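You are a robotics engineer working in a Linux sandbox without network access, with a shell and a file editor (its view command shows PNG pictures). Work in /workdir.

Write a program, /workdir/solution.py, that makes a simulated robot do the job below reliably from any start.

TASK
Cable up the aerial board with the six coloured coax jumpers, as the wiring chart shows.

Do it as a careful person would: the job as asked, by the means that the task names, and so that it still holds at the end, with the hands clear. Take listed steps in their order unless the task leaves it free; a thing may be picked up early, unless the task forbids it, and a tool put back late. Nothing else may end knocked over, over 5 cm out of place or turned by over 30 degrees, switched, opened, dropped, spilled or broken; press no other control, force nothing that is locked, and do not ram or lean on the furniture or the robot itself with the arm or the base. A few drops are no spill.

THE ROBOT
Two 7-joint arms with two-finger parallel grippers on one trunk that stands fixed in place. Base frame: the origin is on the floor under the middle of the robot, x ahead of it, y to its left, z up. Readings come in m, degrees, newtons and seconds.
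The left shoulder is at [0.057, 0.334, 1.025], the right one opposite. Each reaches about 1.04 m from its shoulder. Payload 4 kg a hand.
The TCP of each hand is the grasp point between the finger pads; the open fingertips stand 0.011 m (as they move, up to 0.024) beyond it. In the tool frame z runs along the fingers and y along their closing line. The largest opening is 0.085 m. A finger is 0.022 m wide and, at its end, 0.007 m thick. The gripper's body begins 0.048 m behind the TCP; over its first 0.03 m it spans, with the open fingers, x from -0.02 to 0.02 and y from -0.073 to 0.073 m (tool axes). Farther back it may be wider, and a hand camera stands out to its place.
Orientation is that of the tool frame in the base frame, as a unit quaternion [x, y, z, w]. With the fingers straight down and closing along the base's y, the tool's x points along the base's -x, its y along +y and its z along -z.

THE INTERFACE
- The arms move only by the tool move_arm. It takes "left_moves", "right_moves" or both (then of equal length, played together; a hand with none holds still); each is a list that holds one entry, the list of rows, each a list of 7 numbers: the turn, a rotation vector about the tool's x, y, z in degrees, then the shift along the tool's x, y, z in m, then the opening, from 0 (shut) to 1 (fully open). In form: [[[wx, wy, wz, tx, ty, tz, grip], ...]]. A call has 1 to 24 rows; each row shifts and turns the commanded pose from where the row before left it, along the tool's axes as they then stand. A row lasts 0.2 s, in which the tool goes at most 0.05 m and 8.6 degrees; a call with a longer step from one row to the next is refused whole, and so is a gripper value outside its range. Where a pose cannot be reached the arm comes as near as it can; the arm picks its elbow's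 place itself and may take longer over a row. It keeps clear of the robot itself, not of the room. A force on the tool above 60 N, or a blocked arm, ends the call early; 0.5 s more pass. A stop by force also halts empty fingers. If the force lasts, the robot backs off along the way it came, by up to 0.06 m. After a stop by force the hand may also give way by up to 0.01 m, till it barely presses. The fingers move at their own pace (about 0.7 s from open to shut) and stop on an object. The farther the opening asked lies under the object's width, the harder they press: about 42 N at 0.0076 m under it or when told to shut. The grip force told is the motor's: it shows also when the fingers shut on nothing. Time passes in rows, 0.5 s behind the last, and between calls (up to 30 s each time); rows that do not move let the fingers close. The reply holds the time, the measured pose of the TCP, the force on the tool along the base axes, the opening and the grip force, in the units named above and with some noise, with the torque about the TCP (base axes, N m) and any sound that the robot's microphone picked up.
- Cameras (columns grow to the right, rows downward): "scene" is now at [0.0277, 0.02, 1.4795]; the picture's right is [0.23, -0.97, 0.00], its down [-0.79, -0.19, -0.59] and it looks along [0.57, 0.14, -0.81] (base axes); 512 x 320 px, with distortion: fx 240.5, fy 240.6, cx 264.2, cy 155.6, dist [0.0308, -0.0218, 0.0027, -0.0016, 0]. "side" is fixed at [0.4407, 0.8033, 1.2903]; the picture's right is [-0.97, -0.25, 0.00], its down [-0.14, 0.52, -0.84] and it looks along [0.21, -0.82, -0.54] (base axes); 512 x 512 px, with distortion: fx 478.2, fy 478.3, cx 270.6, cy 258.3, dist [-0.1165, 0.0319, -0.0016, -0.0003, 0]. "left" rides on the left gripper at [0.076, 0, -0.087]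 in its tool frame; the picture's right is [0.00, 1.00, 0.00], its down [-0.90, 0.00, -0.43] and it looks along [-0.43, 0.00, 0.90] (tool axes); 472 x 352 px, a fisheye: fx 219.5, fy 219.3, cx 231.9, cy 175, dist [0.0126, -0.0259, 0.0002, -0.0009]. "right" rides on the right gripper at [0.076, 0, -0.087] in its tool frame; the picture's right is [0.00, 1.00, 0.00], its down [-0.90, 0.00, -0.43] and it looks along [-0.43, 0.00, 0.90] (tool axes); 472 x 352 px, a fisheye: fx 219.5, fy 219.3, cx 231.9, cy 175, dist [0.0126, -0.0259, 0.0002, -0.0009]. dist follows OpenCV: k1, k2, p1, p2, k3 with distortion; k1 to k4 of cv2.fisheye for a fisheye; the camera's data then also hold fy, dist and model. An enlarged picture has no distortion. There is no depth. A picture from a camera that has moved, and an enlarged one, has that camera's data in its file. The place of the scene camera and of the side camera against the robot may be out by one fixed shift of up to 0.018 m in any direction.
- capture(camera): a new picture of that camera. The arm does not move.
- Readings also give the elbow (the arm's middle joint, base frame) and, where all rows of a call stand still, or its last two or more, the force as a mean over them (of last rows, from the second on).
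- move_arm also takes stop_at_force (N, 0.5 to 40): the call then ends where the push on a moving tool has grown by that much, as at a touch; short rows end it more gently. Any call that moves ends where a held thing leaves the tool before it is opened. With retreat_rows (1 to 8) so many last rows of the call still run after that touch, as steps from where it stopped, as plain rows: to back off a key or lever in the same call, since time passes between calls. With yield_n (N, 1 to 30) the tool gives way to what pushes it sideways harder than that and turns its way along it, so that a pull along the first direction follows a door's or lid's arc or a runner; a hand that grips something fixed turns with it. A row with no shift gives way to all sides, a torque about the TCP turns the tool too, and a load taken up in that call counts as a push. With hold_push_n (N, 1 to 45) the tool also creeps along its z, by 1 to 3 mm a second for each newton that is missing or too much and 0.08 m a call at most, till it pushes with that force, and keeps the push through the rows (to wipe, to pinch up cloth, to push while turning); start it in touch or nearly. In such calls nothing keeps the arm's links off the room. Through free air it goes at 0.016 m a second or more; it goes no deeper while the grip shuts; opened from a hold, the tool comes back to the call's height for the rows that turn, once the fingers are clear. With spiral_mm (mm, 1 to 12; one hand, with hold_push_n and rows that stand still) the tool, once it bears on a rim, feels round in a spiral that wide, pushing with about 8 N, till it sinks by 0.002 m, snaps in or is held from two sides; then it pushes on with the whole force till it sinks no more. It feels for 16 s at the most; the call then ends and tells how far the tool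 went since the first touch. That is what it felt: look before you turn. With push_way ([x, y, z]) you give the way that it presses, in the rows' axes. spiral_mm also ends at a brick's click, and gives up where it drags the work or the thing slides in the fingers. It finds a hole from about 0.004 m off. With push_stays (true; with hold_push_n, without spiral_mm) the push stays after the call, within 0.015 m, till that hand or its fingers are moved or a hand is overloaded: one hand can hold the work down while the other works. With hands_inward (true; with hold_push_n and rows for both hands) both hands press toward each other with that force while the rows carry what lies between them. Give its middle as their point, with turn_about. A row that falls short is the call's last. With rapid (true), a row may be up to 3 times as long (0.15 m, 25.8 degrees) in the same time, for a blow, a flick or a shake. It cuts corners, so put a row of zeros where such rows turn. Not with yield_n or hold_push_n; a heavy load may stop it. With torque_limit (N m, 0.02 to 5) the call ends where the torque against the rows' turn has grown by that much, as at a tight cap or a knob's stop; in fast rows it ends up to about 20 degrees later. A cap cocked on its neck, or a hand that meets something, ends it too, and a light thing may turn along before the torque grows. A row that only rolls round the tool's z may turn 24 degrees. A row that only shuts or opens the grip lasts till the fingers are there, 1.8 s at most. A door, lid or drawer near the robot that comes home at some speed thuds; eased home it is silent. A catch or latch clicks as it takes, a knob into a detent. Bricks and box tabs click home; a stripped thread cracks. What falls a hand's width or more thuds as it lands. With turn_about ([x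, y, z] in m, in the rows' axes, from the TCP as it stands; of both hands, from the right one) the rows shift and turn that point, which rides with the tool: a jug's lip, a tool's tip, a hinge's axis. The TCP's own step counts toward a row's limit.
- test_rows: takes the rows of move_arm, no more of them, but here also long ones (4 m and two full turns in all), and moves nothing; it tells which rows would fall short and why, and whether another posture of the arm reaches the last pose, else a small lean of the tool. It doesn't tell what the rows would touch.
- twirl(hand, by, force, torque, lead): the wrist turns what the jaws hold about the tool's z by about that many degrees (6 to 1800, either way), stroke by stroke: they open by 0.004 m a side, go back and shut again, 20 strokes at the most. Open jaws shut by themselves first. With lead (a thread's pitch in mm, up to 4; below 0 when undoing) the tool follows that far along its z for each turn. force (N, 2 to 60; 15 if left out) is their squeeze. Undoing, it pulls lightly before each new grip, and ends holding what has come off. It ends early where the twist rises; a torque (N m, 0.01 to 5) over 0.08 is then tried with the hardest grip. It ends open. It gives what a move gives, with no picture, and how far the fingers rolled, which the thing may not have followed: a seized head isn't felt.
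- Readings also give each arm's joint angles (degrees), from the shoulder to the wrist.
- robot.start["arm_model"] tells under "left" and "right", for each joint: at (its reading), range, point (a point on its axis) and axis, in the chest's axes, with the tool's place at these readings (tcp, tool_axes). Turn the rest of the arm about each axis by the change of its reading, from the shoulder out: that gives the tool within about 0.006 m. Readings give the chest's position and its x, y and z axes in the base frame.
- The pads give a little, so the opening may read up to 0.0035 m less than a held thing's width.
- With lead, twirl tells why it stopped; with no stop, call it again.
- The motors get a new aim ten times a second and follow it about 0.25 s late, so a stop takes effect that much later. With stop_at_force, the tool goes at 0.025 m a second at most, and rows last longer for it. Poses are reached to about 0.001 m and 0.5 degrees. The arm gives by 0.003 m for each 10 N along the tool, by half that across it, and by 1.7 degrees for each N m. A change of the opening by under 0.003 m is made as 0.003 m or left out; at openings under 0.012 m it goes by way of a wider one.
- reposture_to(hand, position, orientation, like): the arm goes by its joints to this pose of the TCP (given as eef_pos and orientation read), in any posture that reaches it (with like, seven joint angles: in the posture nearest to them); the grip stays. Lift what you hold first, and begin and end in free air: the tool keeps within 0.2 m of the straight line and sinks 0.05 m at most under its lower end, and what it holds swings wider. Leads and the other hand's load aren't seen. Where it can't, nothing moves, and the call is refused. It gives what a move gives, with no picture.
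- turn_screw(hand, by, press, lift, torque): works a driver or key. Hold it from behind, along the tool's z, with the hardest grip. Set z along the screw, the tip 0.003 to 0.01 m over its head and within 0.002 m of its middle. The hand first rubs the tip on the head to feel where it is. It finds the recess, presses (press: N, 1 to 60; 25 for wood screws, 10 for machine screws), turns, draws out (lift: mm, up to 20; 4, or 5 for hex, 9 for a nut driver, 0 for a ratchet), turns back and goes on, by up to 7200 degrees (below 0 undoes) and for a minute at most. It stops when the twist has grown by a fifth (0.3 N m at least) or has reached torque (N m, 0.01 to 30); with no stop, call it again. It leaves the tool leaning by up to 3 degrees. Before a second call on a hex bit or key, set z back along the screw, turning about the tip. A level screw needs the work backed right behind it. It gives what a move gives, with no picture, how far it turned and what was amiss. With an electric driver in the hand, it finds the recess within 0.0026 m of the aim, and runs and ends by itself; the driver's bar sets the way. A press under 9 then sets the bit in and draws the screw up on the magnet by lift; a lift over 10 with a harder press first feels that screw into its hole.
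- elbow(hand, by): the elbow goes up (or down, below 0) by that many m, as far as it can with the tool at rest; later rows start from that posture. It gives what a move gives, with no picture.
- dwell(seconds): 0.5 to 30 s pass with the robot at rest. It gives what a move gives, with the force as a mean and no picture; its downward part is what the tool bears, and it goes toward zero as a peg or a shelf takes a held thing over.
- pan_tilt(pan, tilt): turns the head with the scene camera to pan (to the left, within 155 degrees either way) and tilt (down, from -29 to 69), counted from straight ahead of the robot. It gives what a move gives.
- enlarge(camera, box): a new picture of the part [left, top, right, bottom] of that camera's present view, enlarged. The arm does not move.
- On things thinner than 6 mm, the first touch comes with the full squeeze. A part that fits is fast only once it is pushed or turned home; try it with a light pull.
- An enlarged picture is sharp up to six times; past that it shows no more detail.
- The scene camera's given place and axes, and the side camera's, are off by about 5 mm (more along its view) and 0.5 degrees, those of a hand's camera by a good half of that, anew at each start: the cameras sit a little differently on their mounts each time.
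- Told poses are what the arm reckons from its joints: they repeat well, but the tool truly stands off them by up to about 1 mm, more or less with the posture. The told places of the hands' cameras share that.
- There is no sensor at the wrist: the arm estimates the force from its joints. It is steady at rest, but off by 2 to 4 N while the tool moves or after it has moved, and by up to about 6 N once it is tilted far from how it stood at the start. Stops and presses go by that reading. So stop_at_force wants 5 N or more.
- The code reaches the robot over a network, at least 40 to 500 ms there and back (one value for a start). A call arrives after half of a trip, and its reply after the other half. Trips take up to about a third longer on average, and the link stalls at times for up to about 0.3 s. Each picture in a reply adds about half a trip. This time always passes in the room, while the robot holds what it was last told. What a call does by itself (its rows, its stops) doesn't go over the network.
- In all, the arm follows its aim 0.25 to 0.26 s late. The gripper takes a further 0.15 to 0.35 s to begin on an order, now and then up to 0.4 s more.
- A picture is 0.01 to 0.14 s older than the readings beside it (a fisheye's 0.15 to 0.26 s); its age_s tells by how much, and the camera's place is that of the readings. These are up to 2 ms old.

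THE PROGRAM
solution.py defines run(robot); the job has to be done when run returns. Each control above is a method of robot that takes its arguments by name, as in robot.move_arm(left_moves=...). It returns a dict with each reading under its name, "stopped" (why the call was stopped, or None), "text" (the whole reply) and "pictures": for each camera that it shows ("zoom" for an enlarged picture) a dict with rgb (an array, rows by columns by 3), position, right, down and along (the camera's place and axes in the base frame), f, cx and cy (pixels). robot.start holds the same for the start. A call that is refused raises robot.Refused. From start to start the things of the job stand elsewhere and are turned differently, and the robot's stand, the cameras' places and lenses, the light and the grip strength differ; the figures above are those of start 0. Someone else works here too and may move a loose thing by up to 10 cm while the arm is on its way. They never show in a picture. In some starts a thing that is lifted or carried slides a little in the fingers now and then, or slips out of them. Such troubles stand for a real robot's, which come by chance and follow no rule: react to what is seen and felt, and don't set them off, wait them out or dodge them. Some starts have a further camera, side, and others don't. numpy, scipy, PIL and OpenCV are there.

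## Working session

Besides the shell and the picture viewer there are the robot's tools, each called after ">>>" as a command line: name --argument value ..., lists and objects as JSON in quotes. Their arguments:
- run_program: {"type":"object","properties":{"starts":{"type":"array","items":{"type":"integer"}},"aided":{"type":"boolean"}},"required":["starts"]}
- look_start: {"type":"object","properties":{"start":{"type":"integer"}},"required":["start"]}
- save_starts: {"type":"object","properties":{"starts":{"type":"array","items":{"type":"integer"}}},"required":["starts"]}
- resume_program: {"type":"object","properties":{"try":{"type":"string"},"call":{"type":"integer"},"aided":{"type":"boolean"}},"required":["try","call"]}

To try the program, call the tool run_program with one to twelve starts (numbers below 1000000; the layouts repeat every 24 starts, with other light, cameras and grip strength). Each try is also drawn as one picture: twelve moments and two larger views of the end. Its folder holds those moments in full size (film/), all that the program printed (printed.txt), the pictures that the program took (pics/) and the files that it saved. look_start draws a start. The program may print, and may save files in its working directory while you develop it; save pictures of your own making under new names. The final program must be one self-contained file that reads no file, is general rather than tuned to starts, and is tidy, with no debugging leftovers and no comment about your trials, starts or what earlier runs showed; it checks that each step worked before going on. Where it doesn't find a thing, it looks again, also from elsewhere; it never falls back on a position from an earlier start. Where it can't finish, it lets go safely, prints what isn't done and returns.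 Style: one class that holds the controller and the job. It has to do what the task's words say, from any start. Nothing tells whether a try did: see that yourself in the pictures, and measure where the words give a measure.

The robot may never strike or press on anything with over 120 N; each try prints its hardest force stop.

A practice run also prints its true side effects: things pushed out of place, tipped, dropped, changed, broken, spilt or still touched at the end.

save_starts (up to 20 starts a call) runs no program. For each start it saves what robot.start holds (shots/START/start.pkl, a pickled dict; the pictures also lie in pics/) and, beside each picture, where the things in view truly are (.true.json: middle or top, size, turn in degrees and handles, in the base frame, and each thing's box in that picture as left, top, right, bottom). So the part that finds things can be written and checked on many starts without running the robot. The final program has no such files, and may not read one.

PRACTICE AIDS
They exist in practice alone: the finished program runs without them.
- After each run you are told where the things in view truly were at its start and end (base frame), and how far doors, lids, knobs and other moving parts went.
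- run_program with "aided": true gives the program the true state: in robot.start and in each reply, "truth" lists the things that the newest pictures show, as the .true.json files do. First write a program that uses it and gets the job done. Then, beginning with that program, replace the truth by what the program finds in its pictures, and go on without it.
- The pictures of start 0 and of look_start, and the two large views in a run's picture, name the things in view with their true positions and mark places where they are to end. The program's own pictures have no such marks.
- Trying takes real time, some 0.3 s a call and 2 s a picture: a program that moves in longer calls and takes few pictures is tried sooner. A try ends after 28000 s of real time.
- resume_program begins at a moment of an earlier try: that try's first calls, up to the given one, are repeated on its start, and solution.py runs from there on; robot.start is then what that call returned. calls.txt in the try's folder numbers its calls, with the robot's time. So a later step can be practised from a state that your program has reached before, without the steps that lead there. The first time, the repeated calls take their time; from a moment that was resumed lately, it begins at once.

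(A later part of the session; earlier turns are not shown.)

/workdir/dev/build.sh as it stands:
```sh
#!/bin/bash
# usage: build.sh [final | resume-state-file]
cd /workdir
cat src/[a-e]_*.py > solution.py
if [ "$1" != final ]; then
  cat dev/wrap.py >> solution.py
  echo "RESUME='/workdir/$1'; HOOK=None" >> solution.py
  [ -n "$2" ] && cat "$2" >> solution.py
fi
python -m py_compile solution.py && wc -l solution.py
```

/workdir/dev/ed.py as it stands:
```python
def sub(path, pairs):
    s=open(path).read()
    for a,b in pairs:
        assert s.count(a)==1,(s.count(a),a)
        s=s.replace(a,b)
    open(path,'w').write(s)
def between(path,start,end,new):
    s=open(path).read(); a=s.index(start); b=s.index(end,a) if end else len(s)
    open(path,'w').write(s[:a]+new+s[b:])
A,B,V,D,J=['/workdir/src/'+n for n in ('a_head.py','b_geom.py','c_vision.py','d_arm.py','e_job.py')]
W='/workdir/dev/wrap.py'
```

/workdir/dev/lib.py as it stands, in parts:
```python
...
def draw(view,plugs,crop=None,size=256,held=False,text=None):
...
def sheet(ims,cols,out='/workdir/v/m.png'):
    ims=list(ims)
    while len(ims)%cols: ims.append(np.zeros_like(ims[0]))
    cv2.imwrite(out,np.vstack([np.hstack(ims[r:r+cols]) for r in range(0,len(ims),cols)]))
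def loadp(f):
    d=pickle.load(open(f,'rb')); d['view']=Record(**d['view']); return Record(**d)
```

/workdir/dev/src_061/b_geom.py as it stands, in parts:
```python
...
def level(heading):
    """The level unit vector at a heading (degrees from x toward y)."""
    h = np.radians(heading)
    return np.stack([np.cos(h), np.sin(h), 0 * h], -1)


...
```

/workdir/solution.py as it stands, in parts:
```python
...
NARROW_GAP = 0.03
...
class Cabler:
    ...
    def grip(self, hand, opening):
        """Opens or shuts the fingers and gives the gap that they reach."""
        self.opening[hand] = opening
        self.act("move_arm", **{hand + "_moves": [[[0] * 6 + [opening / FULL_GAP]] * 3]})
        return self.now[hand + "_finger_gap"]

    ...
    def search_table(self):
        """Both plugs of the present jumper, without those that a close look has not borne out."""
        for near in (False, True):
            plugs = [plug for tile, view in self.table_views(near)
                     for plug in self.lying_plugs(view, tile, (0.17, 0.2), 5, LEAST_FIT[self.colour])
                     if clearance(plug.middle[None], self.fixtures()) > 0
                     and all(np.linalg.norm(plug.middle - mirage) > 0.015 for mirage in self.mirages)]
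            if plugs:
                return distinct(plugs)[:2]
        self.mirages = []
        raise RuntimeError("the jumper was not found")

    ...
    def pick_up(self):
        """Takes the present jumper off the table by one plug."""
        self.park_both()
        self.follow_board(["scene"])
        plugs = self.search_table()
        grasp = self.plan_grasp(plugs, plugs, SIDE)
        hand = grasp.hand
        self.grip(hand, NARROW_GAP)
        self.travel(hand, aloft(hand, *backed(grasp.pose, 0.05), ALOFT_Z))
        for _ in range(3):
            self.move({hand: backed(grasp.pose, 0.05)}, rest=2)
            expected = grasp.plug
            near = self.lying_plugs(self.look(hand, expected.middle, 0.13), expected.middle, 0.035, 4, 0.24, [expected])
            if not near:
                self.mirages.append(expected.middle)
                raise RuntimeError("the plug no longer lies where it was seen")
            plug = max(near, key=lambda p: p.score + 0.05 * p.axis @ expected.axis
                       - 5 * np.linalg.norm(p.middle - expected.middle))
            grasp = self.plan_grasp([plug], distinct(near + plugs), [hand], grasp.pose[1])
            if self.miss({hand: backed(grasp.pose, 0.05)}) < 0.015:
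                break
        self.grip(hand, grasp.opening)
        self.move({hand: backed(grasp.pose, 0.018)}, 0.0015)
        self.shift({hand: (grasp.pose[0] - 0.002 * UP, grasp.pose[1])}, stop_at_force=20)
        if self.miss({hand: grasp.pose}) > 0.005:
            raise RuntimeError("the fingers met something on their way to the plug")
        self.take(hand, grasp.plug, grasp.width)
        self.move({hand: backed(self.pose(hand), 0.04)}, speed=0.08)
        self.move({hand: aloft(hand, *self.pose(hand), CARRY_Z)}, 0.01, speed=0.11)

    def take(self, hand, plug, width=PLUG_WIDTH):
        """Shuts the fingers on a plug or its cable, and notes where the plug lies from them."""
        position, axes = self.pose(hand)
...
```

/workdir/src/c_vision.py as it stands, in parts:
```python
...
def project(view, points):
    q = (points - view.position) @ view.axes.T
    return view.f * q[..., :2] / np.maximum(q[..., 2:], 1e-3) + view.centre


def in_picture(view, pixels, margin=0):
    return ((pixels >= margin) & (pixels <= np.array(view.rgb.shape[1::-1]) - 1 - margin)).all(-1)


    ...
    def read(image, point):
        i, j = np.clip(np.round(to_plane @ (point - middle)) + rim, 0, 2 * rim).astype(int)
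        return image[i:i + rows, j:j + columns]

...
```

```bash
cd /workdir; dev/build.sh; awk 'length>120' src/*.py | wc -l; cat dev/wrap.py | head -120
```

```text
1611 solution.py
0


# ======================================================== dev wrapper
import pickle, os, glob, traceback, time
np.set_printoptions(precision=4,suppress=True,linewidth=200)
class Proxy:
    def __init__(s,r): s._r=r; s.n=0; s.start=r.start; s.Refused=r.Refused; s.truth=r.start.get('truth'); s.clock=r.start.get('clock',0)
    def __getattr__(s,k):
        f=getattr(s._r,k)
        def g(**kw):
            try: rep=f(**kw)
            except s.Refused as e:
                vlog('   reposture refused',k,str(e)[:200],np.round(kw.get('position',0),3),np.round(kw.get('like',0))); raise
            s.n+=1
            if rep.get('truth') is not None: s.truth=rep['truth']
            s.clock=rep.get('clock',s.clock)
            if k in('move_arm','reposture_to','dwell'):
                extra=rep['text'].split('head pan, tilt')[-1].split('\n',1)[1:] 
                head=rep['text'].split('clock')[0].strip()
                if (extra and extra[0].strip()) or rep['stopped']: log('  !',k,rep['stopped'],'|',head[:200],'|',extra)
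                if k=='reposture_to': vlog('   reposture',kw['hand'],np.round(kw['position'],3),np.round(kw.get('like',0)),np.round(rep[kw['hand']+'_joint angles']))
                if k=='move_arm':
                    for h in SIDE:
                        if h+'_moves' in kw: vlog('   move',h,len(kw[h+'_moves'][0]),rep[h+'_eef_pos'],np.round(rep[h+'_joint angles']),rep[h+'_force'],rep[h+'_finger_gap'])
            return rep
        return g
P=None; C=None; LOG=open('log.txt','w'); NV=[0]
def vlog(*a): print('%d %.0f'%(P.n,P.clock),*a,file=LOG,flush=True)
def log(*a): vlog(*a)
import builtins
class Enough(Exception): pass
NT=[0]; MAXT=7
def say(*a): vlog(*a); builtins.print(*a)
def print(*a,**k):
    if k or 'Not done' in a[0]: return builtins.print(*a,**k)
    say('TROUBLE call',P.n,*a); NT[0]+=1
    try:
        v=C.raw_look('scene',np.array([0.68,0.03,0.9]),0.9); cv2.imwrite('t_%04d.jpg'%P.n,v.rgb[:,:,::-1]); log('  truth',true_plugs())
    except Exception: pass
    if NT[0]>=MAXT: raise Enough()
def u8(a): return np.clip(a,0,255).astype(np.uint8)
def dump(name,obj): pickle.dump(obj,open(name,'wb'))
def true_plugs(): return [(np.array(t['centre']),t.get('tilt')) for t in (P.truth or []) if t['name']==f'{C.colour} coax plug']
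def versus(m,hand=None):
    T=true_plugs()
    if not T: return ''
    c,t=min(T,key=lambda x:np.linalg.norm(x[0]-m))
    if hand in SIDE: return 'terr %s tilt %s'%(np.round(C.pose(hand)[1].T@(m-c)*1000,1),t)
    return 'err %s tilt %s'%(np.round((m-c)*1000,1),t)
def overlay(view,plug,tag,held=False):
    im=u8(view.rgb)[:,:,::-1].copy()
    if plug is not None:
        Q,N=plug_outline(plug.middle[None],plug.axis[None],view.position,held)
        for u in project(view,Q[0]): cv2.circle(im,(int(u[0]*16),int(u[1]*16)),16,(255,0,255),-1,cv2.LINE_AA,4)
    cv2.imwrite('o_%04d_%s_%s.jpg'%(P.n,C.colour,tag),im)
def wrap(name,before=None,after=None):
    f=getattr(Cabler,name)
    def g(self,*a,**k):
        if before: before(self,*a,**k)
        r=f(self,*a,**k)
        if after: after(self,r,*a,**k)
        return r
    setattr(Cabler,name,g)
def keep_view(s,r,camera,point,width):
    s_last[0]=r; dump('v_%04d.pkl'%P.n,dict(view=dict(vars(r),rgb=u8(r.rgb)),camera=camera,point=point,colour=s.colour,truth=true_plugs(),pose={h:s.pose(h) for h in SIDE},held={h:s.held[h] and vars(s.held[h]) for h in SIDE}))
s_last=[None]
def state(s):
    dump('s_%04d.pkl'%P.n,({k:v for k,v in vars(s).items() if k!='robot' and not callable(v)},P.n)); log('== step',s.colour,{h:v and v.firm for h,v in s.held.items()},len(s.seated))
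wrap('look',after=keep_view)
wrap('next_step',before=state)
for nm in ('pick_up','take_hanging','hand_over','carry_to_board','plug_in','unplug','inspect','let_go'):
    if hasattr(Cabler,nm): wrap(nm,before=lambda s,*a,nm=nm,**k: log(nm,*a))
wrap('adjust',after=lambda s,r,*a: log('board',s.board,{k:np.round(v*1000,1) for k,v in s.errors.items()}))
wrap('survey',after=lambda s,r,*a: log('gains',s.gains,'fixtures',[(b.middle,round(heading_of(b.axes[:,0])),b.half) for b in s.tray]))
_mt=match_top
def match_top(view,top,board):
    r=_mt(view,top,board); log('  top %.2f'%r[0],np.round(r[1]-board,3)); return r
wrap('plan_take',after=lambda s,r,*a: vlog('   plan_take %.1f'%r.cost,*(('lean %.0f'%angle(r.pose[1][:,2],-UP),'head %.0f'%heading_of(r.pose[1][:,2]),'yaw %.0f'%(heading_of(r.pose[1][:,1])-90)) if hasattr(r,'pose') else ())))
def a_lying(s,r,view,*a):
    for p in distinct(r): log('  lying',p.middle,round(heading_of(p.axis)),round(p.score,2),versus(p.middle))
    if view.rgb.shape[0]>400: overlay(view,distinct(r)[0] if r else None,'lying')
wrap('lying_plugs',after=a_lying)
wrap('plan_grasp',after=lambda s,g,*a,**k: log('  grasp',g.hand,round(g.cost,1),g.pose[0],'z',g.pose[1][:,2],'y',g.pose[1][:,1],'x',g.pose[1][:,0],'D %.3f'%stretch(g.hand,*g.pose),'open %.0f %.0f'%(g.opening*1000,g.width*1000)))
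wrap('take',after=lambda s,r,hand,*a: log('  took',hand,s.now[hand+'_finger_gap'],np.round(s.held[hand].middle*1000,1)))
_fh=find_hanging
def find_hanging(views,*a):
    t=time.process_time(); p=_fh(views,*a)
    for k,v in enumerate(views): overlay(v,p,'hang%d'%k)
    log('  hanging',p.middle,p.axis,round(angle(p.axis,-UP)),np.round([p.score],2),versus(p.middle),'%.1fs'%(time.process_time()-t)); return p
_fp=follow_plug
def follow_plug(view,colour,plug):
    p=_fp(view,colour,plug); log('  follow',np.round((p.middle-plug.middle)*1000,1),'%.2f'%p.score,versus(p.middle,view.camera)); return p
def a_hang(s,p,*a):
    if p is None: log('  hanging None',true_plugs())
wrap('hanging_plug',after=a_hang)
_fit=fit_plug; LASTFIT=[None]
def fit_plug(*a,**k):
    LASTFIT[0]=_fit(*a,**k); return LASTFIT[0]
def a_grip(s,r,hand):
    p=s.held_plug(hand); h=s.held[hand]; overlay(s_last[0],p,'held',True)
    log('  held',hand,np.round(h.middle*1000,1),'ang %.1f'%(np.degrees(np.arctan2(h.axis[0],h.axis[2]))),h.firm,'score %.2f'%LASTFIT[0].score,'tilt %.0f'%angle(p.axis,-UP),versus(p.middle,hand))
wrap('check_grip',after=a_grip)
MOUTH=[None]
def b_press(s,hand,mouth):
    MOUTH[0]=mouth; log('  probe',hand,'mouth',np.round((mouth-min(socket_places(s.board),key=lambda p:np.linalg.norm(p-mouth)))[:2]*1000,1),s.now[hand+'_force'])
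def a_nudge(s,r,hand,way):
    if MOUTH[0] is None: return
    d=s.held_plug(hand).middle-MOUTH[0]-SEATED*UP; a=level(s.heading(hand))
    log('   nudge',np.round(way*1000,1),'h %.1f'%(d[2]*1000),s.now[hand+'_force'],'off %.1f %.1f'%(d@a*1000,d@np.cross(UP,a)*1000),s.now.get('heard') or '')
def a_press(s,r,*a): MOUTH[0]=None; log('  pressed',r)
wrap('press',before=b_press,after=a_press); wrap('nudge',after=a_nudge)
def a_survey(s,r,*a):
    v=s.look('scene',np.array([0.98,s.board[1],0.87]),0.75); os.rename('v_%04d.pkl'%P.n,'chart.pkl')
wrap('survey',after=a_survey)
def a_plug(s,r,hand,name):
    v=s.look('scene',s.socket(name)*[0,0,1]+[*socket_places(s.board).mean(0)[:2],0.04],0.45); cv2.imwrite('p_%04d.jpg'%P.n,u8(v.rgb)[:,:,::-1])
    log('  seated',name,hand,'BA',s.socket(name),'true',min(true_plugs(),key=lambda t:np.linalg.norm(t[0]-s.socket(name)),default=None))
wrap('plug_in',after=a_plug)
def run(robot):
    global P,C
```

>>> run_program --starts '[118,101,77]' --aided true

```text
start 118: the program ran to its end; ended at 923 s after 573 calls; force stops 0; side effects: none; picture: runs/062_start118/film.png
truly, at the start (base frame, m): black coax jumper middle [0.593, 0.403, 0.743]; black coax plug middle [0.682, 0.409, 0.747], turned -79.0 degrees; black coax plug middle [0.672, 0.362, 0.747], turned 75.0 degrees; white coax jumper middle [0.851, -0.01, 0.743]; white coax plug middle [0.883, -0.093, 0.747], turned -172.0 degrees; white coax plug middle [0.836, -0.098, 0.747], turned 87.0 degrees; yellow coax jumper middle [0.9, 0.351, 0.743]; yellow coax plug middle [0.817, 0.317, 0.747], turned -85.0 degrees; yellow coax plug middle [0.812, 0.364, 0.747], turned -85.0 degrees; red coax jumper middle [0.589, -0.185, 0.743]; red coax plug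 middle [0.659, -0.13, 0.747], turned -65.0 degrees; red coax plug middle [0.678, -0.174, 0.747], turned -66.0 degrees; blue coax jumper middle [0.765, 0.082, 0.743]; blue coax plug middle [0.795, 0.166, 0.747], turned -29.0 degrees; blue coax plug middle [0.834, 0.138, 0.747], turned -35.0 degrees; green coax jumper middle [0.822, -0.109, 0.743]
truly, at the end (base frame, m): black coax jumper middle [0.647, 0.206, 0.852]; black coax plug middle [0.606, 0.248, 0.803], turned 31.0 degrees; black coax plug middle [0.685, 0.246, 0.803], turned -147.0 degrees; white coax jumper middle [0.663, 0.221, 0.849]; white coax plug middle [0.683, 0.174, 0.803], turned 124.0 degrees; white coax plug middle [0.605, 0.196, 0.803], turned -75.0 degrees; yellow coax jumper middle [0.652, 0.15, 0.855]; yellow coax plug middle [0.682, 0.114, 0.803], turned 128.0 degrees; yellow coax plug middle [0.602, 0.114, 0.803], turned -97.0 degrees; red coax jumper middle [0.66, 0.031, 0.869]; red coax plug middle [0.677, -0.041, 0.803], turned 140.0 degrees; red coax plug middle [0.601, 0.061, 0.803], turned -28.0 degrees; blue coax jumper middle [0.64, 0.061, 0.834]; blue coax plug middle [0.68, 0.046, 0.803], turned 166.0 degrees; blue coax plug middle [0.6, 0.014, 0.803], turned -125.0 degrees; green coax jumper middle [0.633, 0.023, 0.855]
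end: calls 572 clock 922.5 seated 12

start 101: the program ran to its end; ended at 1027 s after 643 calls; force stops 0; side effects: none; picture: runs/062_start101/film.png
truly, at the start (base frame, m): black coax jumper middle [0.584, 0.357, 0.743]; black coax plug middle [0.673, 0.365, 0.747], turned -77.0 degrees; black coax plug middle [0.664, 0.318, 0.747], turned 77.0 degrees; white coax jumper middle [0.841, 0.095, 0.743]; white coax plug middle [0.869, 0.01, 0.747], turned 92.0 degrees; white coax plug middle [0.821, 0.008, 0.747], turned 2.0 degrees; yellow coax jumper middle [0.848, 0.329, 0.743]; yellow coax plug middle [0.769, 0.288, 0.747], turned -81.0 degrees; yellow coax plug middle [0.759, 0.335, 0.747], turned -81.0 degrees; red coax jumper middle [0.58, -0.194, 0.743]; red coax plug middle [0.669, -0.187, 0.747], turned -100.0 degrees; red coax plug middle [0.659, -0.234, 0.747], turned -101.0 degrees; blue coax jumper middle [0.854, 0.101, 0.744]; blue coax plug middle [0.803, 0.174, 0.747], turned -78.0 degrees; blue coax plug middle [0.848, 0.19, 0.747], turned -161.0 degrees; green coax jumper middle [0.886, -0.198, 0.743]
truly, at the end (base frame, m): black coax jumper middle [0.664, 0.175, 0.857]; black coax plug middle [0.62, 0.214, 0.803], turned 39.0 degrees; black coax plug middle [0.699, 0.215, 0.803], turned -154.0 degrees; white coax jumper middle [0.66, 0.156, 0.887]; white coax plug middle [0.62, 0.162, 0.803], turned -126.0 degrees; white coax plug middle [0.7, 0.143, 0.803], turned -95.0 degrees; yellow coax jumper middle [0.666, 0.115, 0.86]; yellow coax plug middle [0.7, 0.083, 0.803], turned 131.0 degrees; yellow coax plug middle [0.62, 0.08, 0.803], turned -105.0 degrees; red coax jumper middle [0.662, -0.031, 0.883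]; red coax plug middle [0.622, 0.026, 0.803], turned -136.0 degrees; red coax plug middle [0.702, -0.072, 0.803], turned -140.0 degrees; blue coax jumper middle [0.659, 0.028, 0.829]; blue coax plug middle [0.701, 0.015, 0.803], turned 156.0 degrees; blue coax plug middle [0.623, -0.02, 0.803], turned -125.0 degrees; green coax jumper middle [0.648, -0.02, 0.835]
end: calls 641 clock 1026.5 seated 12

start 77: the program ran to its end; ended at 937 s after 597 calls; force stops 0; side effects: none; picture: runs/062_start77/film.png
truly, at the start (base frame, m): black coax jumper middle [0.584, 0.357, 0.743]; black coax plug middle [0.673, 0.365, 0.747], turned -77.0 degrees; black coax plug middle [0.664, 0.318, 0.747], turned 77.0 degrees; white coax jumper middle [0.841, 0.095, 0.743]; white coax plug middle [0.869, 0.01, 0.747], turned 92.0 degrees; white coax plug middle [0.821, 0.008, 0.747], turned 2.0 degrees; yellow coax jumper middle [0.848, 0.329, 0.743]; yellow coax plug middle [0.769, 0.288, 0.747], turned -81.0 degrees; yellow coax plug middle [0.759, 0.335, 0.747], turned -81.0 degrees; red coax jumper middle [0.58, -0.194, 0.743]; red coax plug middle [0.669, -0.187, 0.747], turned -100.0 degrees; red coax plug middle [0.659, -0.234, 0.747], turned -101.0 degrees; blue coax jumper middle [0.854, 0.101, 0.744]; blue coax plug middle [0.803, 0.174, 0.747], turned -78.0 degrees; blue coax plug middle [0.848, 0.19, 0.747], turned -161.0 degrees; green coax jumper middle [0.886, -0.198, 0.743]
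truly, at the end (base frame, m): black coax jumper middle [0.664, 0.176, 0.859]; black coax plug middle [0.619, 0.214, 0.803], turned 33.0 degrees; black coax plug middle [0.699, 0.215, 0.803], turned -145.0 degrees; white coax jumper middle [0.661, 0.157, 0.886]; white coax plug middle [0.62, 0.162, 0.803], turned -132.0 degrees; white coax plug middle [0.7, 0.143, 0.803], turned -96.0 degrees; yellow coax jumper middle [0.668, 0.116, 0.862]; yellow coax plug middle [0.7, 0.083, 0.803], turned 131.0 degrees; yellow coax plug middle [0.621, 0.08, 0.803], turned -101.0 degrees; red coax jumper middle [0.665, -0.03, 0.883]; red coax plug middle [0.623, 0.026, 0.803], turned -137.0 degrees; red coax plug middle [0.702, -0.073, 0.803], turned -129.0 degrees; blue coax jumper middle [0.657, 0.03, 0.826]; blue coax plug middle [0.623, -0.021, 0.803], turned 167.0 degrees; blue coax plug middle [0.701, 0.015, 0.803], turned -83.0 degrees; green coax jumper middle [0.657, -0.015, 0.836]
end: calls 596 clock 936.6 seated 12
```

```bash
cd /workdir; for r in 062_start118 062_start101 062_start77; do echo == $r; grep -E "gains|lying|TROUBLE|grasp " runs/$r/log.txt | cut -c1-170 | head -40; done
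```

```text
== 062_start118
51 97 gains {'scene': array([0.9231, 1.1329, 1.3203], dtype=float32), 'left': array([1.0986, 1.1329, 1.1986], dtype=float32), 'right': array([1.013 , 1.0318, 1.0764], dty
59 97   lying [0.6805 0.4102 0.747 ] -13 0.53 err [-1.5  1.2  0. ] tilt 90
59 97   lying [0.6701 0.3635 0.747 ] -12 0.5 err [-1.9  1.5  0. ] tilt 90
59 97   lying [0.6703 0.3635 0.747 ] -12 0.53 err [-1.7  1.5  0. ] tilt 90
59 97   lying [0.6807 0.4103 0.747 ] -12 0.51 err [-1.3  1.3  0. ] tilt 90
59 97   grasp left 0.0 [0.6654 0.3645 0.7661] z [ 0.1529 -0.0331 -0.9877] y [-0.2117 -0.9773 -0.    ] x [ 0.9653 -0.2091  0.1564] D 0.561 open 22 14
63 118   lying [0.67   0.3625 0.747 ] -12 0.48 err [-2.   0.5  0. ] tilt 90
63 118   grasp left 0.0 [0.6651 0.3636 0.7661] z [ 0.153  -0.0328 -0.9877] y [-0.2096 -0.9778 -0.    ] x [ 0.9657 -0.207   0.1564] D 0.561 open 22 14
144 244   lying [ 0.8334 -0.0961  0.747 ] -84 0.49 err [-2.6  1.9  0. ] tilt 90
144 244   lying [ 0.8806 -0.0904  0.747 ] -83 0.49 err [-2.4  2.6  0. ] tilt 90
144 244   grasp left 3.2 [ 0.828  -0.0859  0.7664] z [ 0.321  -0.6331 -0.7044] y [-0.9243 -0.3717 -0.0872] x [ 0.2066 -0.679   0.7044] D 0.707 open 29 14
148 261   lying [ 0.8333 -0.0948  0.747 ] -84 0.54 err [-2.7  3.2  0. ] tilt 90
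148 261   grasp left 3.2 [ 0.8279 -0.0847  0.7664] z [ 0.3232 -0.6319 -0.7044] y [-0.9229 -0.375  -0.0872] x [ 0.2091 -0.6783  0.7044] D 0.706 open 29 14
230 387   lying [0.8105 0.366  0.747 ] -173 0.41 err [-1.5  2.   0. ] tilt 90
230 387   lying [0.8166 0.3184 0.747 ] -173 0.34 err [-0.4  1.4  0. ] tilt 90
230 387   grasp left 1.6 [0.8063 0.3645 0.7668] z [ 0.2983  0.0806 -0.9511] y [-0.2607  0.9654 -0.    ] x [-0.9182 -0.248  -0.309 ] D 0.655 open 25 14
234 399   lying [0.8104 0.3653 0.747 ] -173 0.41 err [-1.6  1.3  0. ] tilt 90
234 399   grasp left 1.7 [0.8062 0.3639 0.7668] z [ 0.2988  0.0787 -0.9511] y [-0.2546  0.9671 -0.    ] x [-0.9197 -0.2421 -0.309 ] D 0.655 open 25 14
318 515   lying [0.832  0.1392 0.747 ] 55 0.52 err [-2.   1.2  0. ] tilt 90
318 515   grasp left 1.9 [0.8248 0.1328 0.7664] z [ 0.4591  0.367  -0.809 ] y [ 0.6244 -0.7811 -0.    ] x [0.6319 0.5052 0.5878] D 0.698 open 29 14
322 533   lying [0.8322 0.1382 0.747 ] 55 0.51 err [-1.8  0.2  0. ] tilt 90
322 533   lying [0.7932 0.1658 0.747 ] 55 0.46 err [-1.8 -0.2  0. ] tilt 90
322 533   grasp left 1.9 [0.8251 0.1317 0.7664] z [ 0.4571  0.3696 -0.809 ] y [ 0.6288 -0.7776 -0.    ] x [0.6291 0.5087 0.5878] D 0.700 open 29 14
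406 660   lying [ 0.744  -0.1537  0.747 ] -164 0.46 
406 660   lying [ 0.7297 -0.1079  0.747 ] -162 0.44 
406 660   grasp left 2.9 [ 0.738  -0.1524  0.7676] z [ 0.5918  0.0133 -0.8059] y [-0.1409  0.9862 -0.0872] x [-0.7936 -0.1652 -0.5855] D 0.698 open 25 14
410 672   lying [ 0.7424 -0.1533  0.747 ] -164 0.31 
410 672   grasp left 2.9 [ 0.7364 -0.1521  0.7676] z [ 0.5918  0.0138 -0.8059] y [-0.1417  0.9861 -0.0872] x [-0.7935 -0.1658 -0.5855] D 0.696 open 25 14
494 790   lying [ 0.6759 -0.1721  0.747 ] 24 0.56 err [-2.1  1.9  0. ] tilt 90
494 790   lying [ 0.6566 -0.1282  0.747 ] 23 0.55 err [-2.4  1.8  0. ] tilt 90
494 790   lying [ 0.6755 -0.1723  0.747 ] 23 0.56 err [-2.5  1.7  0. ] tilt 90
494 790   lying [ 0.6569 -0.1281  0.747 ] 23 0.53 err [-2.1  1.9  0. ] tilt 90
494 790   grasp right 0.0 [ 0.652  -0.1302  0.7661] z [ 0.1435  0.0623 -0.9877] y [ 0.3984 -0.9172 -0.    ] x [0.9059 0.3935 0.1564] D 0.580 open 22 14
498 803   lying [ 0.6577 -0.128   0.747 ] 23 0.5 err [-1.3  2.   0. ] tilt 90
498 803   grasp right 0.1 [ 0.653  -0.13    0.7661] z [ 0.1441  0.0609 -0.9877] y [ 0.3894 -0.9211 -0.    ] x [0.9097 0.3846 0.1564] D 0.581 open 22 14
== 062_start101
51 88 gains {'scene': array([0.9571, 1.0062, 1.006 ], dtype=float32), 'left': array([0.8966, 0.8901, 0.8579], dtype=float32), 'right': array([0.9398, 0.931 , 0.9135], dty
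59 88   lying [0.6727 0.3634 0.7483] -10 0.57 err [-0.3 -1.6  1.3] tilt 90
59 88   lying [0.6639 0.3162 0.7483] -11 0.55 err [-0.1 -1.8  1.3] tilt 90
59 88   lying [0.6638 0.3162 0.7483] -11 0.56 err [-0.2 -1.8  1.3] tilt 90
59 88   lying [0.6727 0.3635 0.7483] -10 0.55 err [-0.3 -1.5  1.3] tilt 90
59 88   grasp left 0.0 [0.6588 0.3172 0.7673] z [ 0.1538 -0.0286 -0.9877] y [-0.1827 -0.9832 -0.    ] x [ 0.9711 -0.1804  0.1564] D 0.553 open 22 14
63 107   lying [0.6622 0.3155 0.7483] -11 0.49 err [-1.8 -2.5  1.3] tilt 90
63 107   grasp left 0.0 [0.6573 0.3164 0.7673] z [ 0.1538 -0.0286 -0.9877] y [-0.1828 -0.9831 -0.    ] x [ 0.971  -0.1806  0.1564] D 0.552 open 22 14
144 231   lying [0.8197 0.0059 0.7483] -87 0.5 err [-1.3 -2.1  1.3] tilt 90
144 231   lying [0.8678 0.0084 0.7483] -88 0.5 err [-1.2 -1.6  1.3] tilt 89
144 231   grasp left 4.7 [0.8621 0.0182 0.7677] z [ 0.3609 -0.6112 -0.7044] y [-0.8986 -0.4301 -0.0872] x [ 0.2497 -0.6644  0.7044] D 0.703 open 33 14
148 249   lying [0.8675 0.0091 0.7483] -88 0.5 err [-1.5 -0.9  1.3] tilt 89
148 249   grasp left 4.6 [0.8617 0.0189 0.7677] z [ 0.3665 -0.6078 -0.7044] y [-0.8945 -0.4384 -0.0872] x [ 0.2558 -0.6621  0.7044] D 0.701 open 33 14
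230 372   lying [0.7602 0.3336 0.7483] -169 0.44 err [ 1.2 -1.4  1.3] tilt 90
230 372   lying [0.7695 0.2867 0.7483] -169 0.41 err [ 0.5 -1.3  1.3] tilt 90
230 372   lying [0.7693 0.2863 0.7483] -169 0.39 err [ 0.3 -1.7  1.3] tilt 90
230 372   grasp left 1.1 [0.7558 0.3328 0.7681] z [ 0.303   0.0609 -0.9511] y [-0.1971  0.9804 -0.    ] x [-0.9324 -0.1875 -0.309 ] D 0.604 open 22 14
234 384   lying [0.7595 0.3339 0.7483] -169 0.37 err [ 0.5 -1.1  1.3] tilt 90
234 384   grasp left 1.1 [0.7551 0.333  0.7681] z [ 0.303   0.0606 -0.9511] y [-0.1959  0.9806 -0.    ] x [-0.9326 -0.1864 -0.309 ] D 0.603 open 22 14
354 569   lying [0.8462 0.1834 0.7483] 90 0.3 err [-0.8 -2.6  1.3] tilt 90
354 569   lying [0.7896 0.1816 0.7483] 93 0.28 err [-1.4 -2.4  1.3] tilt 90
354 569   lying [0.8464 0.1829 0.7483] 90 0.48 err [-0.6 -3.1  1.3] tilt 90
354 569   lying [0.7898 0.1816 0.7483] 93 0.46 err [-1.2 -2.4  1.3] tilt 90
354 569   grasp left 4.7 [0.8417 0.1868 0.7702] z [ 0.2056 -0.2837 -0.9366] y [0.9757 0.1336 0.1736] x [-0.0759  0.9495 -0.3043] D 0.721 open 25 14
358 583   lying [0.8468 0.1833 0.7483] 90 0.39 err [-0.2 -2.7  1.3] tilt 90
358 583   grasp left 4.7 [0.842  0.1872 0.7702] z [ 0.2069 -0.2828 -0.9366] y [0.975  0.1383 0.1736] x [-0.0805  0.9492 -0.3043] D 0.721 open 25 14
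439 710   lying [ 0.7991 -0.1775  0.7483] 149 0.45 
439 710   lying [ 0.8235 -0.1362  0.7483] 150 0.43 
439 710   grasp right 3.0 [ 0.7952 -0.1753  0.7681] z [ 0.2662 -0.1569 -0.9511] y [ 0.5076  0.8616 -0.    ] x [-0.8194  0.4828 -0.309 ] D 0.686 open 22 14
443 729   lying [ 0.7999 -0.1765  0.7483] 150 0.39 
443 729   grasp right 3.0 [ 0.796  -0.1742  0.7681] z [ 0.2673 -0.1551 -0.9511] y [ 0.5019  0.8649 -0.    ] x [-0.8226  0.4773 -0.309 ] D 0.687 open 22 14
545 880   lying [ 0.6574 -0.2361  0.7483] -12 0.63 err [-1.6 -2.1  1.3] tilt 90
545 880   lying [ 0.667  -0.1891  0.7483] -12 0.63 err [-2.  -2.1  1.3] tilt 90
545 880   lying [ 0.6572 -0.2362  0.7483] -12 0.64 err [-1.8 -2.2  1.3] tilt 90
545 880   lying [ 0.667  -0.1891  0.7483] -12 0.61 err [-2.  -2.1  1.3] tilt 90
545 880   grasp right 0.0 [ 0.6522 -0.2352  0.7673] z [ 0.1533 -0.0312 -0.9877] y [-0.1994 -0.9799 -0.    ] x [ 0.9679 -0.1969  0.1564] D 0.558 open 22 14
549 892   lying [ 0.6574 -0.2356  0.7483] -12 0.47 err [-1.6 -1.6  1.3] tilt 90
549 892   grasp right 0.1 [ 0.6525 -0.2345  0.7673] z [ 0.153  -0.0328 -0.9877] y [-0.2098 -0.9777 -0.    ] x [ 0.9657 -0.2072  0.1564] D 0.558 open 22 14
== 062_start77
51 86 gains {'scene': array([0.9936, 1.0318, 1.0974], dtype=float32), 'left': array([1.1304, 1.1408, 1.2071], dtype=float32), 'right': array([1.0833, 1.0872, 1.1342], dty
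59 86   lying [0.6633 0.3158 0.7485] -10 0.57 err [-0.7 -2.2  1.5] tilt 90
59 86   lying [0.6719 0.363  0.7485] -10 0.56 err [-1.1 -2.   1.5] tilt 90
59 86   lying [0.6719 0.3631 0.7485] -11 0.57 err [-1.1 -1.9  1.5] tilt 90
59 86   lying [0.6634 0.3153 0.7485] -10 0.5 err [-0.6 -2.7  1.5] tilt 90
59 86   grasp left 0.0 [0.6583 0.3167 0.7676] z [ 0.1539 -0.0281 -0.9877] y [-0.1796 -0.9837 -0.    ] x [ 0.9716 -0.1774  0.1564] D 0.553 open 22 14
63 105   lying [0.6633 0.3154 0.7485] -11 0.48 err [-0.7 -2.6  1.5] tilt 90
63 105   grasp left 0.0 [0.6583 0.3163 0.7676] z [ 0.1538 -0.0286 -0.9877] y [-0.1828 -0.9831 -0.    ] x [ 0.971  -0.1806  0.1564] D 0.553 open 22 14
142 227   lying [0.8204 0.006  0.7485] -87 0.56 err [-0.6 -2.   1.5] tilt 90
142 227   lying [0.8687 0.0087 0.7485] -88 0.52 err [-0.3 -1.3  1.5] tilt 89
142 227   lying [0.796  0.2316 0.7485] 7 0.41 err [-25.  223.6   1.5] tilt 90
142 227   grasp left 4.6 [0.8629 0.0185 0.7679] z [ 0.3669 -0.6076 -0.7044] y [-0.8943 -0.439  -0.0872] x [ 0.2563 -0.6619  0.7044] D 0.702 open 33 14
146 244   lying [0.8685 0.0083 0.7485] -88 0.55 err [-0.5 -1.7  1.5] tilt 89
146 244   grasp left 4.6 [0.8627 0.0181 0.7679] z [ 0.3659 -0.6082 -0.7044] y [-0.895  -0.4375 -0.0872] x [ 0.2552 -0.6623  0.7044] D 0.702 open 33 14
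228 368   lying [0.769  0.2865 0.7485] -168 0.45 err [-0.  -1.5  1.5] tilt 90
228 368   lying [0.7596 0.3336 0.7485] -168 0.45 err [ 0.6 -1.4  1.5] tilt 90
228 368   lying [0.7688 0.2863 0.7485] -169 0.43 err [-0.2 -1.7  1.5] tilt 90
228 368   grasp left 1.1 [0.7553 0.3327 0.7684] z [ 0.3025  0.0632 -0.9511] y [-0.2046  0.9788 -0.    ] x [-0.9309 -0.1946 -0.309 ] D 0.603 open 22 14
232 379   lying [0.7603 0.3331 0.7485] -169 0.39 err [ 1.3 -1.9  1.5] tilt 90
232 379   grasp left 1.2 [0.756  0.3322 0.7684] z [ 0.3029  0.061  -0.9511] y [-0.1974  0.9803 -0.    ] x [-0.9324 -0.1877 -0.309 ] D 0.604 open 22 14
322 503   lying [0.8402 0.2046 0.7485] 57 0.26 err [ 1.2 -2.4  0.5] tilt 86
322 503   grasp left 1.6 [0.834  0.1972 0.7679] z [ 0.3871  0.4423 -0.809 ] y [ 0.7525 -0.6586 -0.    ] x [0.5328 0.6088 0.5878] D 0.710 open 25 14
326 516   lying [0.8392 0.2046 0.7485] 53 0.57 err [ 0.2 -2.4  0.5] tilt 86
326 516   lying [0.8506 0.1899 0.7485] 71 0.45 err [-0.4 -3.1  1.5] tilt 90
326 516   grasp left 14.8 [0.8149 0.1736 0.7684] z [ 0.2172  0.2198 -0.9511] y [ 0.7112 -0.703  -0.    ] x [0.6686 0.6764 0.309 ] D 0.726 open 16 5
328 519   lying [0.8394 0.205  0.7485] 53 0.54 err [ 0.4 -2.   0.5] tilt 86
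328 519   lying [0.8511 0.1897 0.7485] 71 0.47 err [ 0.1 -3.3  1.5] tilt 90
328 519   grasp left 12.9 [0.8151 0.1741 0.7684] z [ 0.218   0.219  -0.9511] y [ 0.7088 -0.7055 -0.    ] x [0.6709 0.6741 0.309 ] D 0.726 open 16 5
412 643   lying [ 0.8003 -0.1774  0.7485] 150 0.46 
412 643   lying [ 0.8246 -0.136   0.7485] 150 0.43 
412 643   grasp right 3.0 [ 0.7964 -0.1751  0.7684] z [ 0.2668 -0.1559 -0.9511] y [ 0.5046  0.8634 -0.    ] x [-0.8211  0.4799 -0.309 ] D 0.687 open 22 14
416 663   lying [ 0.8231 -0.1351  0.7485] 151 0.48 
416 663   lying [ 0.799  -0.1763  0.7485] 149 0.39 
416 663   grasp right 3.0 [ 0.7952 -0.1741  0.7684] z [ 0.2662 -0.1569 -0.9511] y [ 0.5077  0.8616 -0.    ] x [-0.8194  0.4828 -0.309 ] D 0.687 open 22 14
518 810   lying [ 0.6587 -0.2364  0.7485] -12 0.64 err [-0.3 -2.4  1.5] tilt 90
518 810   lying [ 0.6681 -0.1893  0.7485] -11 0.64 err [-0.9 -2.3  1.5] tilt 90
518 810   lying [ 0.6682 -0.1894  0.7485] -11 0.62 err [-0.8 -2.4  1.5] tilt 90
518 810   lying [ 0.6587 -0.2365  0.7485] -11 0.57 err [-0.3 -2.5  1.5] tilt 90
518 810   grasp right 0.0 [ 0.6537 -0.2354  0.7676] z [ 0.1533 -0.0313 -0.9877] y [-0.2002 -0.9798 -0.    ] x [ 0.9677 -0.1977  0.1564] D 0.559 open 22 14
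522 822   lying [ 0.6578 -0.236   0.7485] -12 0.49 err [-1.2 -2.   1.5] tilt 90
```

View /workdir/runs/062_start118/film.png

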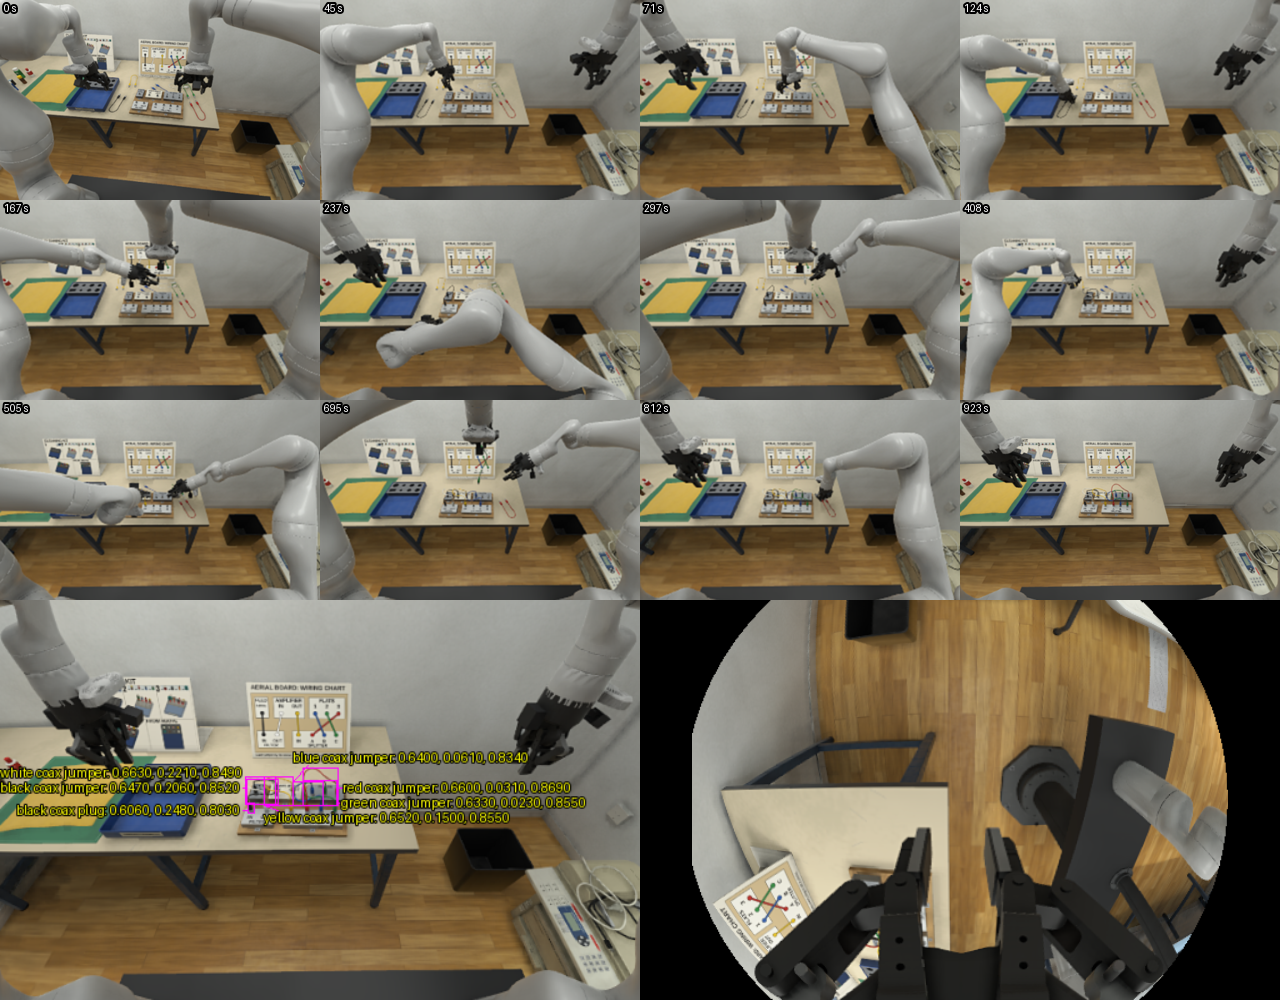

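```bash
cd /workdir; cat dev/t_wb.py; cat dev/lib.py; ls runs/062_start77/v_01[34]*
```

```text
exec(open('/workdir/dev/lib.py').read())
import multiprocessing as mp
cv2.setNumThreads(1)
def one(d):
    out=[]; gain=None
    for s in sorted(glob.glob(d+'/s_*.pkl')):
        st,n=pickle.load(open(s,'rb'))
        if any(st['held'].values()): continue
        fs=[f for f in sorted(glob.glob(d+'/v_*.pkl')) if int(f[-8:-4])>n][:7]; Ds=[pickle.load(open(f,'rb')) for f in fs]
        if gain is None: gain=colour_gains([Record(**Ds[0]['view'])],st['board'])
        col=st['colour']
        if col not in ('white','black','blue','yellow'): continue
        T=[t[0] for D in Ds for t in D['truth']]
        if not T: continue
        r=[]
        for g in (1,gain):
            P=[]
            for D in Ds[1:]:
                v=Record(**D['view']); v.rgb=v.rgb*g; m=np.append(D['point'][:2],0.747)
                for q in plug_candidates(v,col,m,level(0),level(90),(0.17,0.2),level(np.arange(0.,360,10)),3):
                    if q.score>0.2: P.append(fit_plug([v],col,q,2*MM*level(np.array([0,90])),0.1*UP,blurs=(0.8,0.4)))
            dist=[min(np.linalg.norm(p.middle-t) for t in T) for p in P]
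            r+=[max([p.score for p,e in zip(P,dist) if e<0.007],default=0),max([p.score for p,e in zip(P,dist) if e>0.02],default=0)]
        out.append((col,*r))
    return out,gain
ds=sorted(glob.glob('/workdir/runs/047_start*')+glob.glob('/workdir/runs/052_start*'))
with mp.Pool(6) as p: R=p.map(one,ds)
print(np.percentile([g for _,g in R],[0,50,100],axis=0))
for col in ('white','black','blue','yellow'):
    a=np.array([x[1:] for o,_ in R for x in o if x[0]==col]); print(col,len(a),'true',np.percentile(a[:,0],[0,10,50]),'->',np.percentile(a[:,2],[0,10,50]),'false',np.percentile(a[:,1],[50,90,100]),'->',np.percentile(a[:,3],[50,90,100]))
b=np.array([0.6025,0.115,0.791,-2.3]); P='/workdir/runs/061_start118/pics/%d_zoom.png'; g=colour_gains([loadv(P%184)],b); v=loadv(P%190); v.rgb=v.rgb*g
print(g,[round(fit_plug([v],'white',q,2*MM*level(np.array([0,90])),0.1*UP,blurs=(0.8,0.4)).score,2) for q in plug_candidates(v,'white',np.array([0.86,-0.095,0.747]),level(0),level(90),0.06,level(np.arange(0.,360,10)),3)])
import sys,json,pickle,glob,time
exec(''.join(open(f).read() for f in sorted(glob.glob('/workdir/src/[a-d]_*.py'))))
np.set_printoptions(precision=3,suppress=True,linewidth=200)
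def toview(d):
    return Record(rgb=d['rgb'],position=np.array(d['position'],float),axes=np.array([d['right'],d['down'],d['along']],float),f=d['f'],centre=np.array([d['cx'],d['cy']]))
def loadv(path):
    d=json.load(open(path[:-4]+'.json')); d['rgb']=cv2.imread(path)[:,:,::-1].copy(); return toview(d)
def draw(view,plugs,crop=None,size=256,held=False,text=None):
    k=1; im=view.rgb[:,:,::-1].copy(); o=np.zeros(2)
    if crop is not None:
        c=project(view,plugs[0].middle); h=crop/pixel_size(view,plugs[0].middle); k=size/(2*h); o=c-h
        im=cv2.warpAffine(im,np.array([[k,0,-k*o[0]],[0,k,-k*o[1]]]),(size,size),flags=cv2.INTER_CUBIC)
    for p in plugs:
        P,N=plug_outline(p.middle[None],p.axis[None],view.position,held)
        for u in (project(view,P[0])-o)*k: cv2.circle(im,(int(u[0]*16),int(u[1]*16)),12,(255,0,255),-1,cv2.LINE_AA,4)
    if text: cv2.putText(im,text,(3,14),0,0.45,(0,0,255),1)
    return im
def sheet(ims,cols,out='/workdir/v/m.png'):
    ims=list(ims)
    while len(ims)%cols: ims.append(np.zeros_like(ims[0]))
    cv2.imwrite(out,np.vstack([np.hstack(ims[r:r+cols]) for r in range(0,len(ims),cols)]))
def loadp(f):
    d=pickle.load(open(f,'rb')); d['view']=Record(**d['view']); return Record(**d)
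runs/062_start77/v_0131.pkl
runs/062_start77/v_0136.pkl
runs/062_start77/v_0137.pkl
runs/062_start77/v_0138.pkl
runs/062_start77/v_0139.pkl
runs/062_start77/v_0140.pkl
runs/062_start77/v_0141.pkl
runs/062_start77/v_0142.pkl
runs/062_start77/v_0146.pkl
```

```bash
cd /workdir; cat > dev/t_false.py <<'E'
exec(open('/workdir/dev/lib.py').read())
ims=[]
for n in range(137,143):
    D=loadp('/workdir/runs/062_start77/v_%04d.pkl'%n)
    for m,h in (([0.796,0.2316,0.7485],7),([0.8204,0.006,0.7485],-87)):
        p=Record(middle=np.array(m),axis=level(h))
        if in_picture(D.view,project(D.view,p.middle),10): ims.append(draw(D.view,[p],0.06,320,text=str(n)))
sheet(ims,4)
E
python dev/t_false.py
```

```text
(no output)
```

View /workdir/v/m.png

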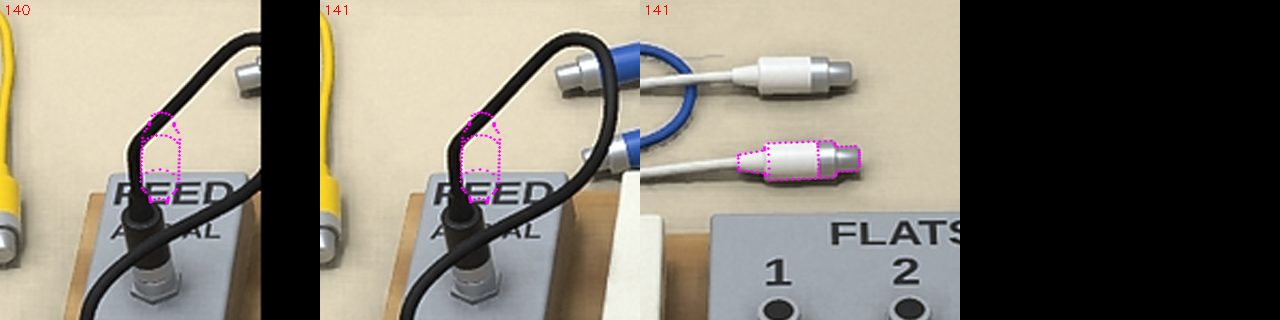

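```bash
cd /workdir; cat > /tmp/e.py <<'E'
exec(open('/workdir/dev/ed.py').read())
sub(J,[("""        hand = grasp.hand
        self.grip(hand, NARROW_GAP)
""","""        hand, seen = grasp.hand, grasp.plug.middle
        self.grip(hand, NARROW_GAP)
"""),
("""                self.mirages.append(expected.middle)
""","""                self.mirages.append(seen)
"""),
("""        self.take(hand, grasp.plug, grasp.width)
""","""        try:
            self.take(hand, grasp.plug, grasp.width)
        except RuntimeError:
            self.mirages.append(seen)
            raise
"""),
("without those that a close look has not borne out.","without those that a close look or the fingers have not borne out.")])
E
python /tmp/e.py; dev/build.sh final; awk 'length>120' solution.py; cp -r src dev/src_063; python -m pyflakes solution.py 2>&1 | head; tail -5 solution.py
```

```text
1484 solution.py
python3.13: No module named pyflakes
                print(f"Not done: the {colour} jumper from {back} to {front}.")


def run(robot):
    Cabler(robot).run()
```

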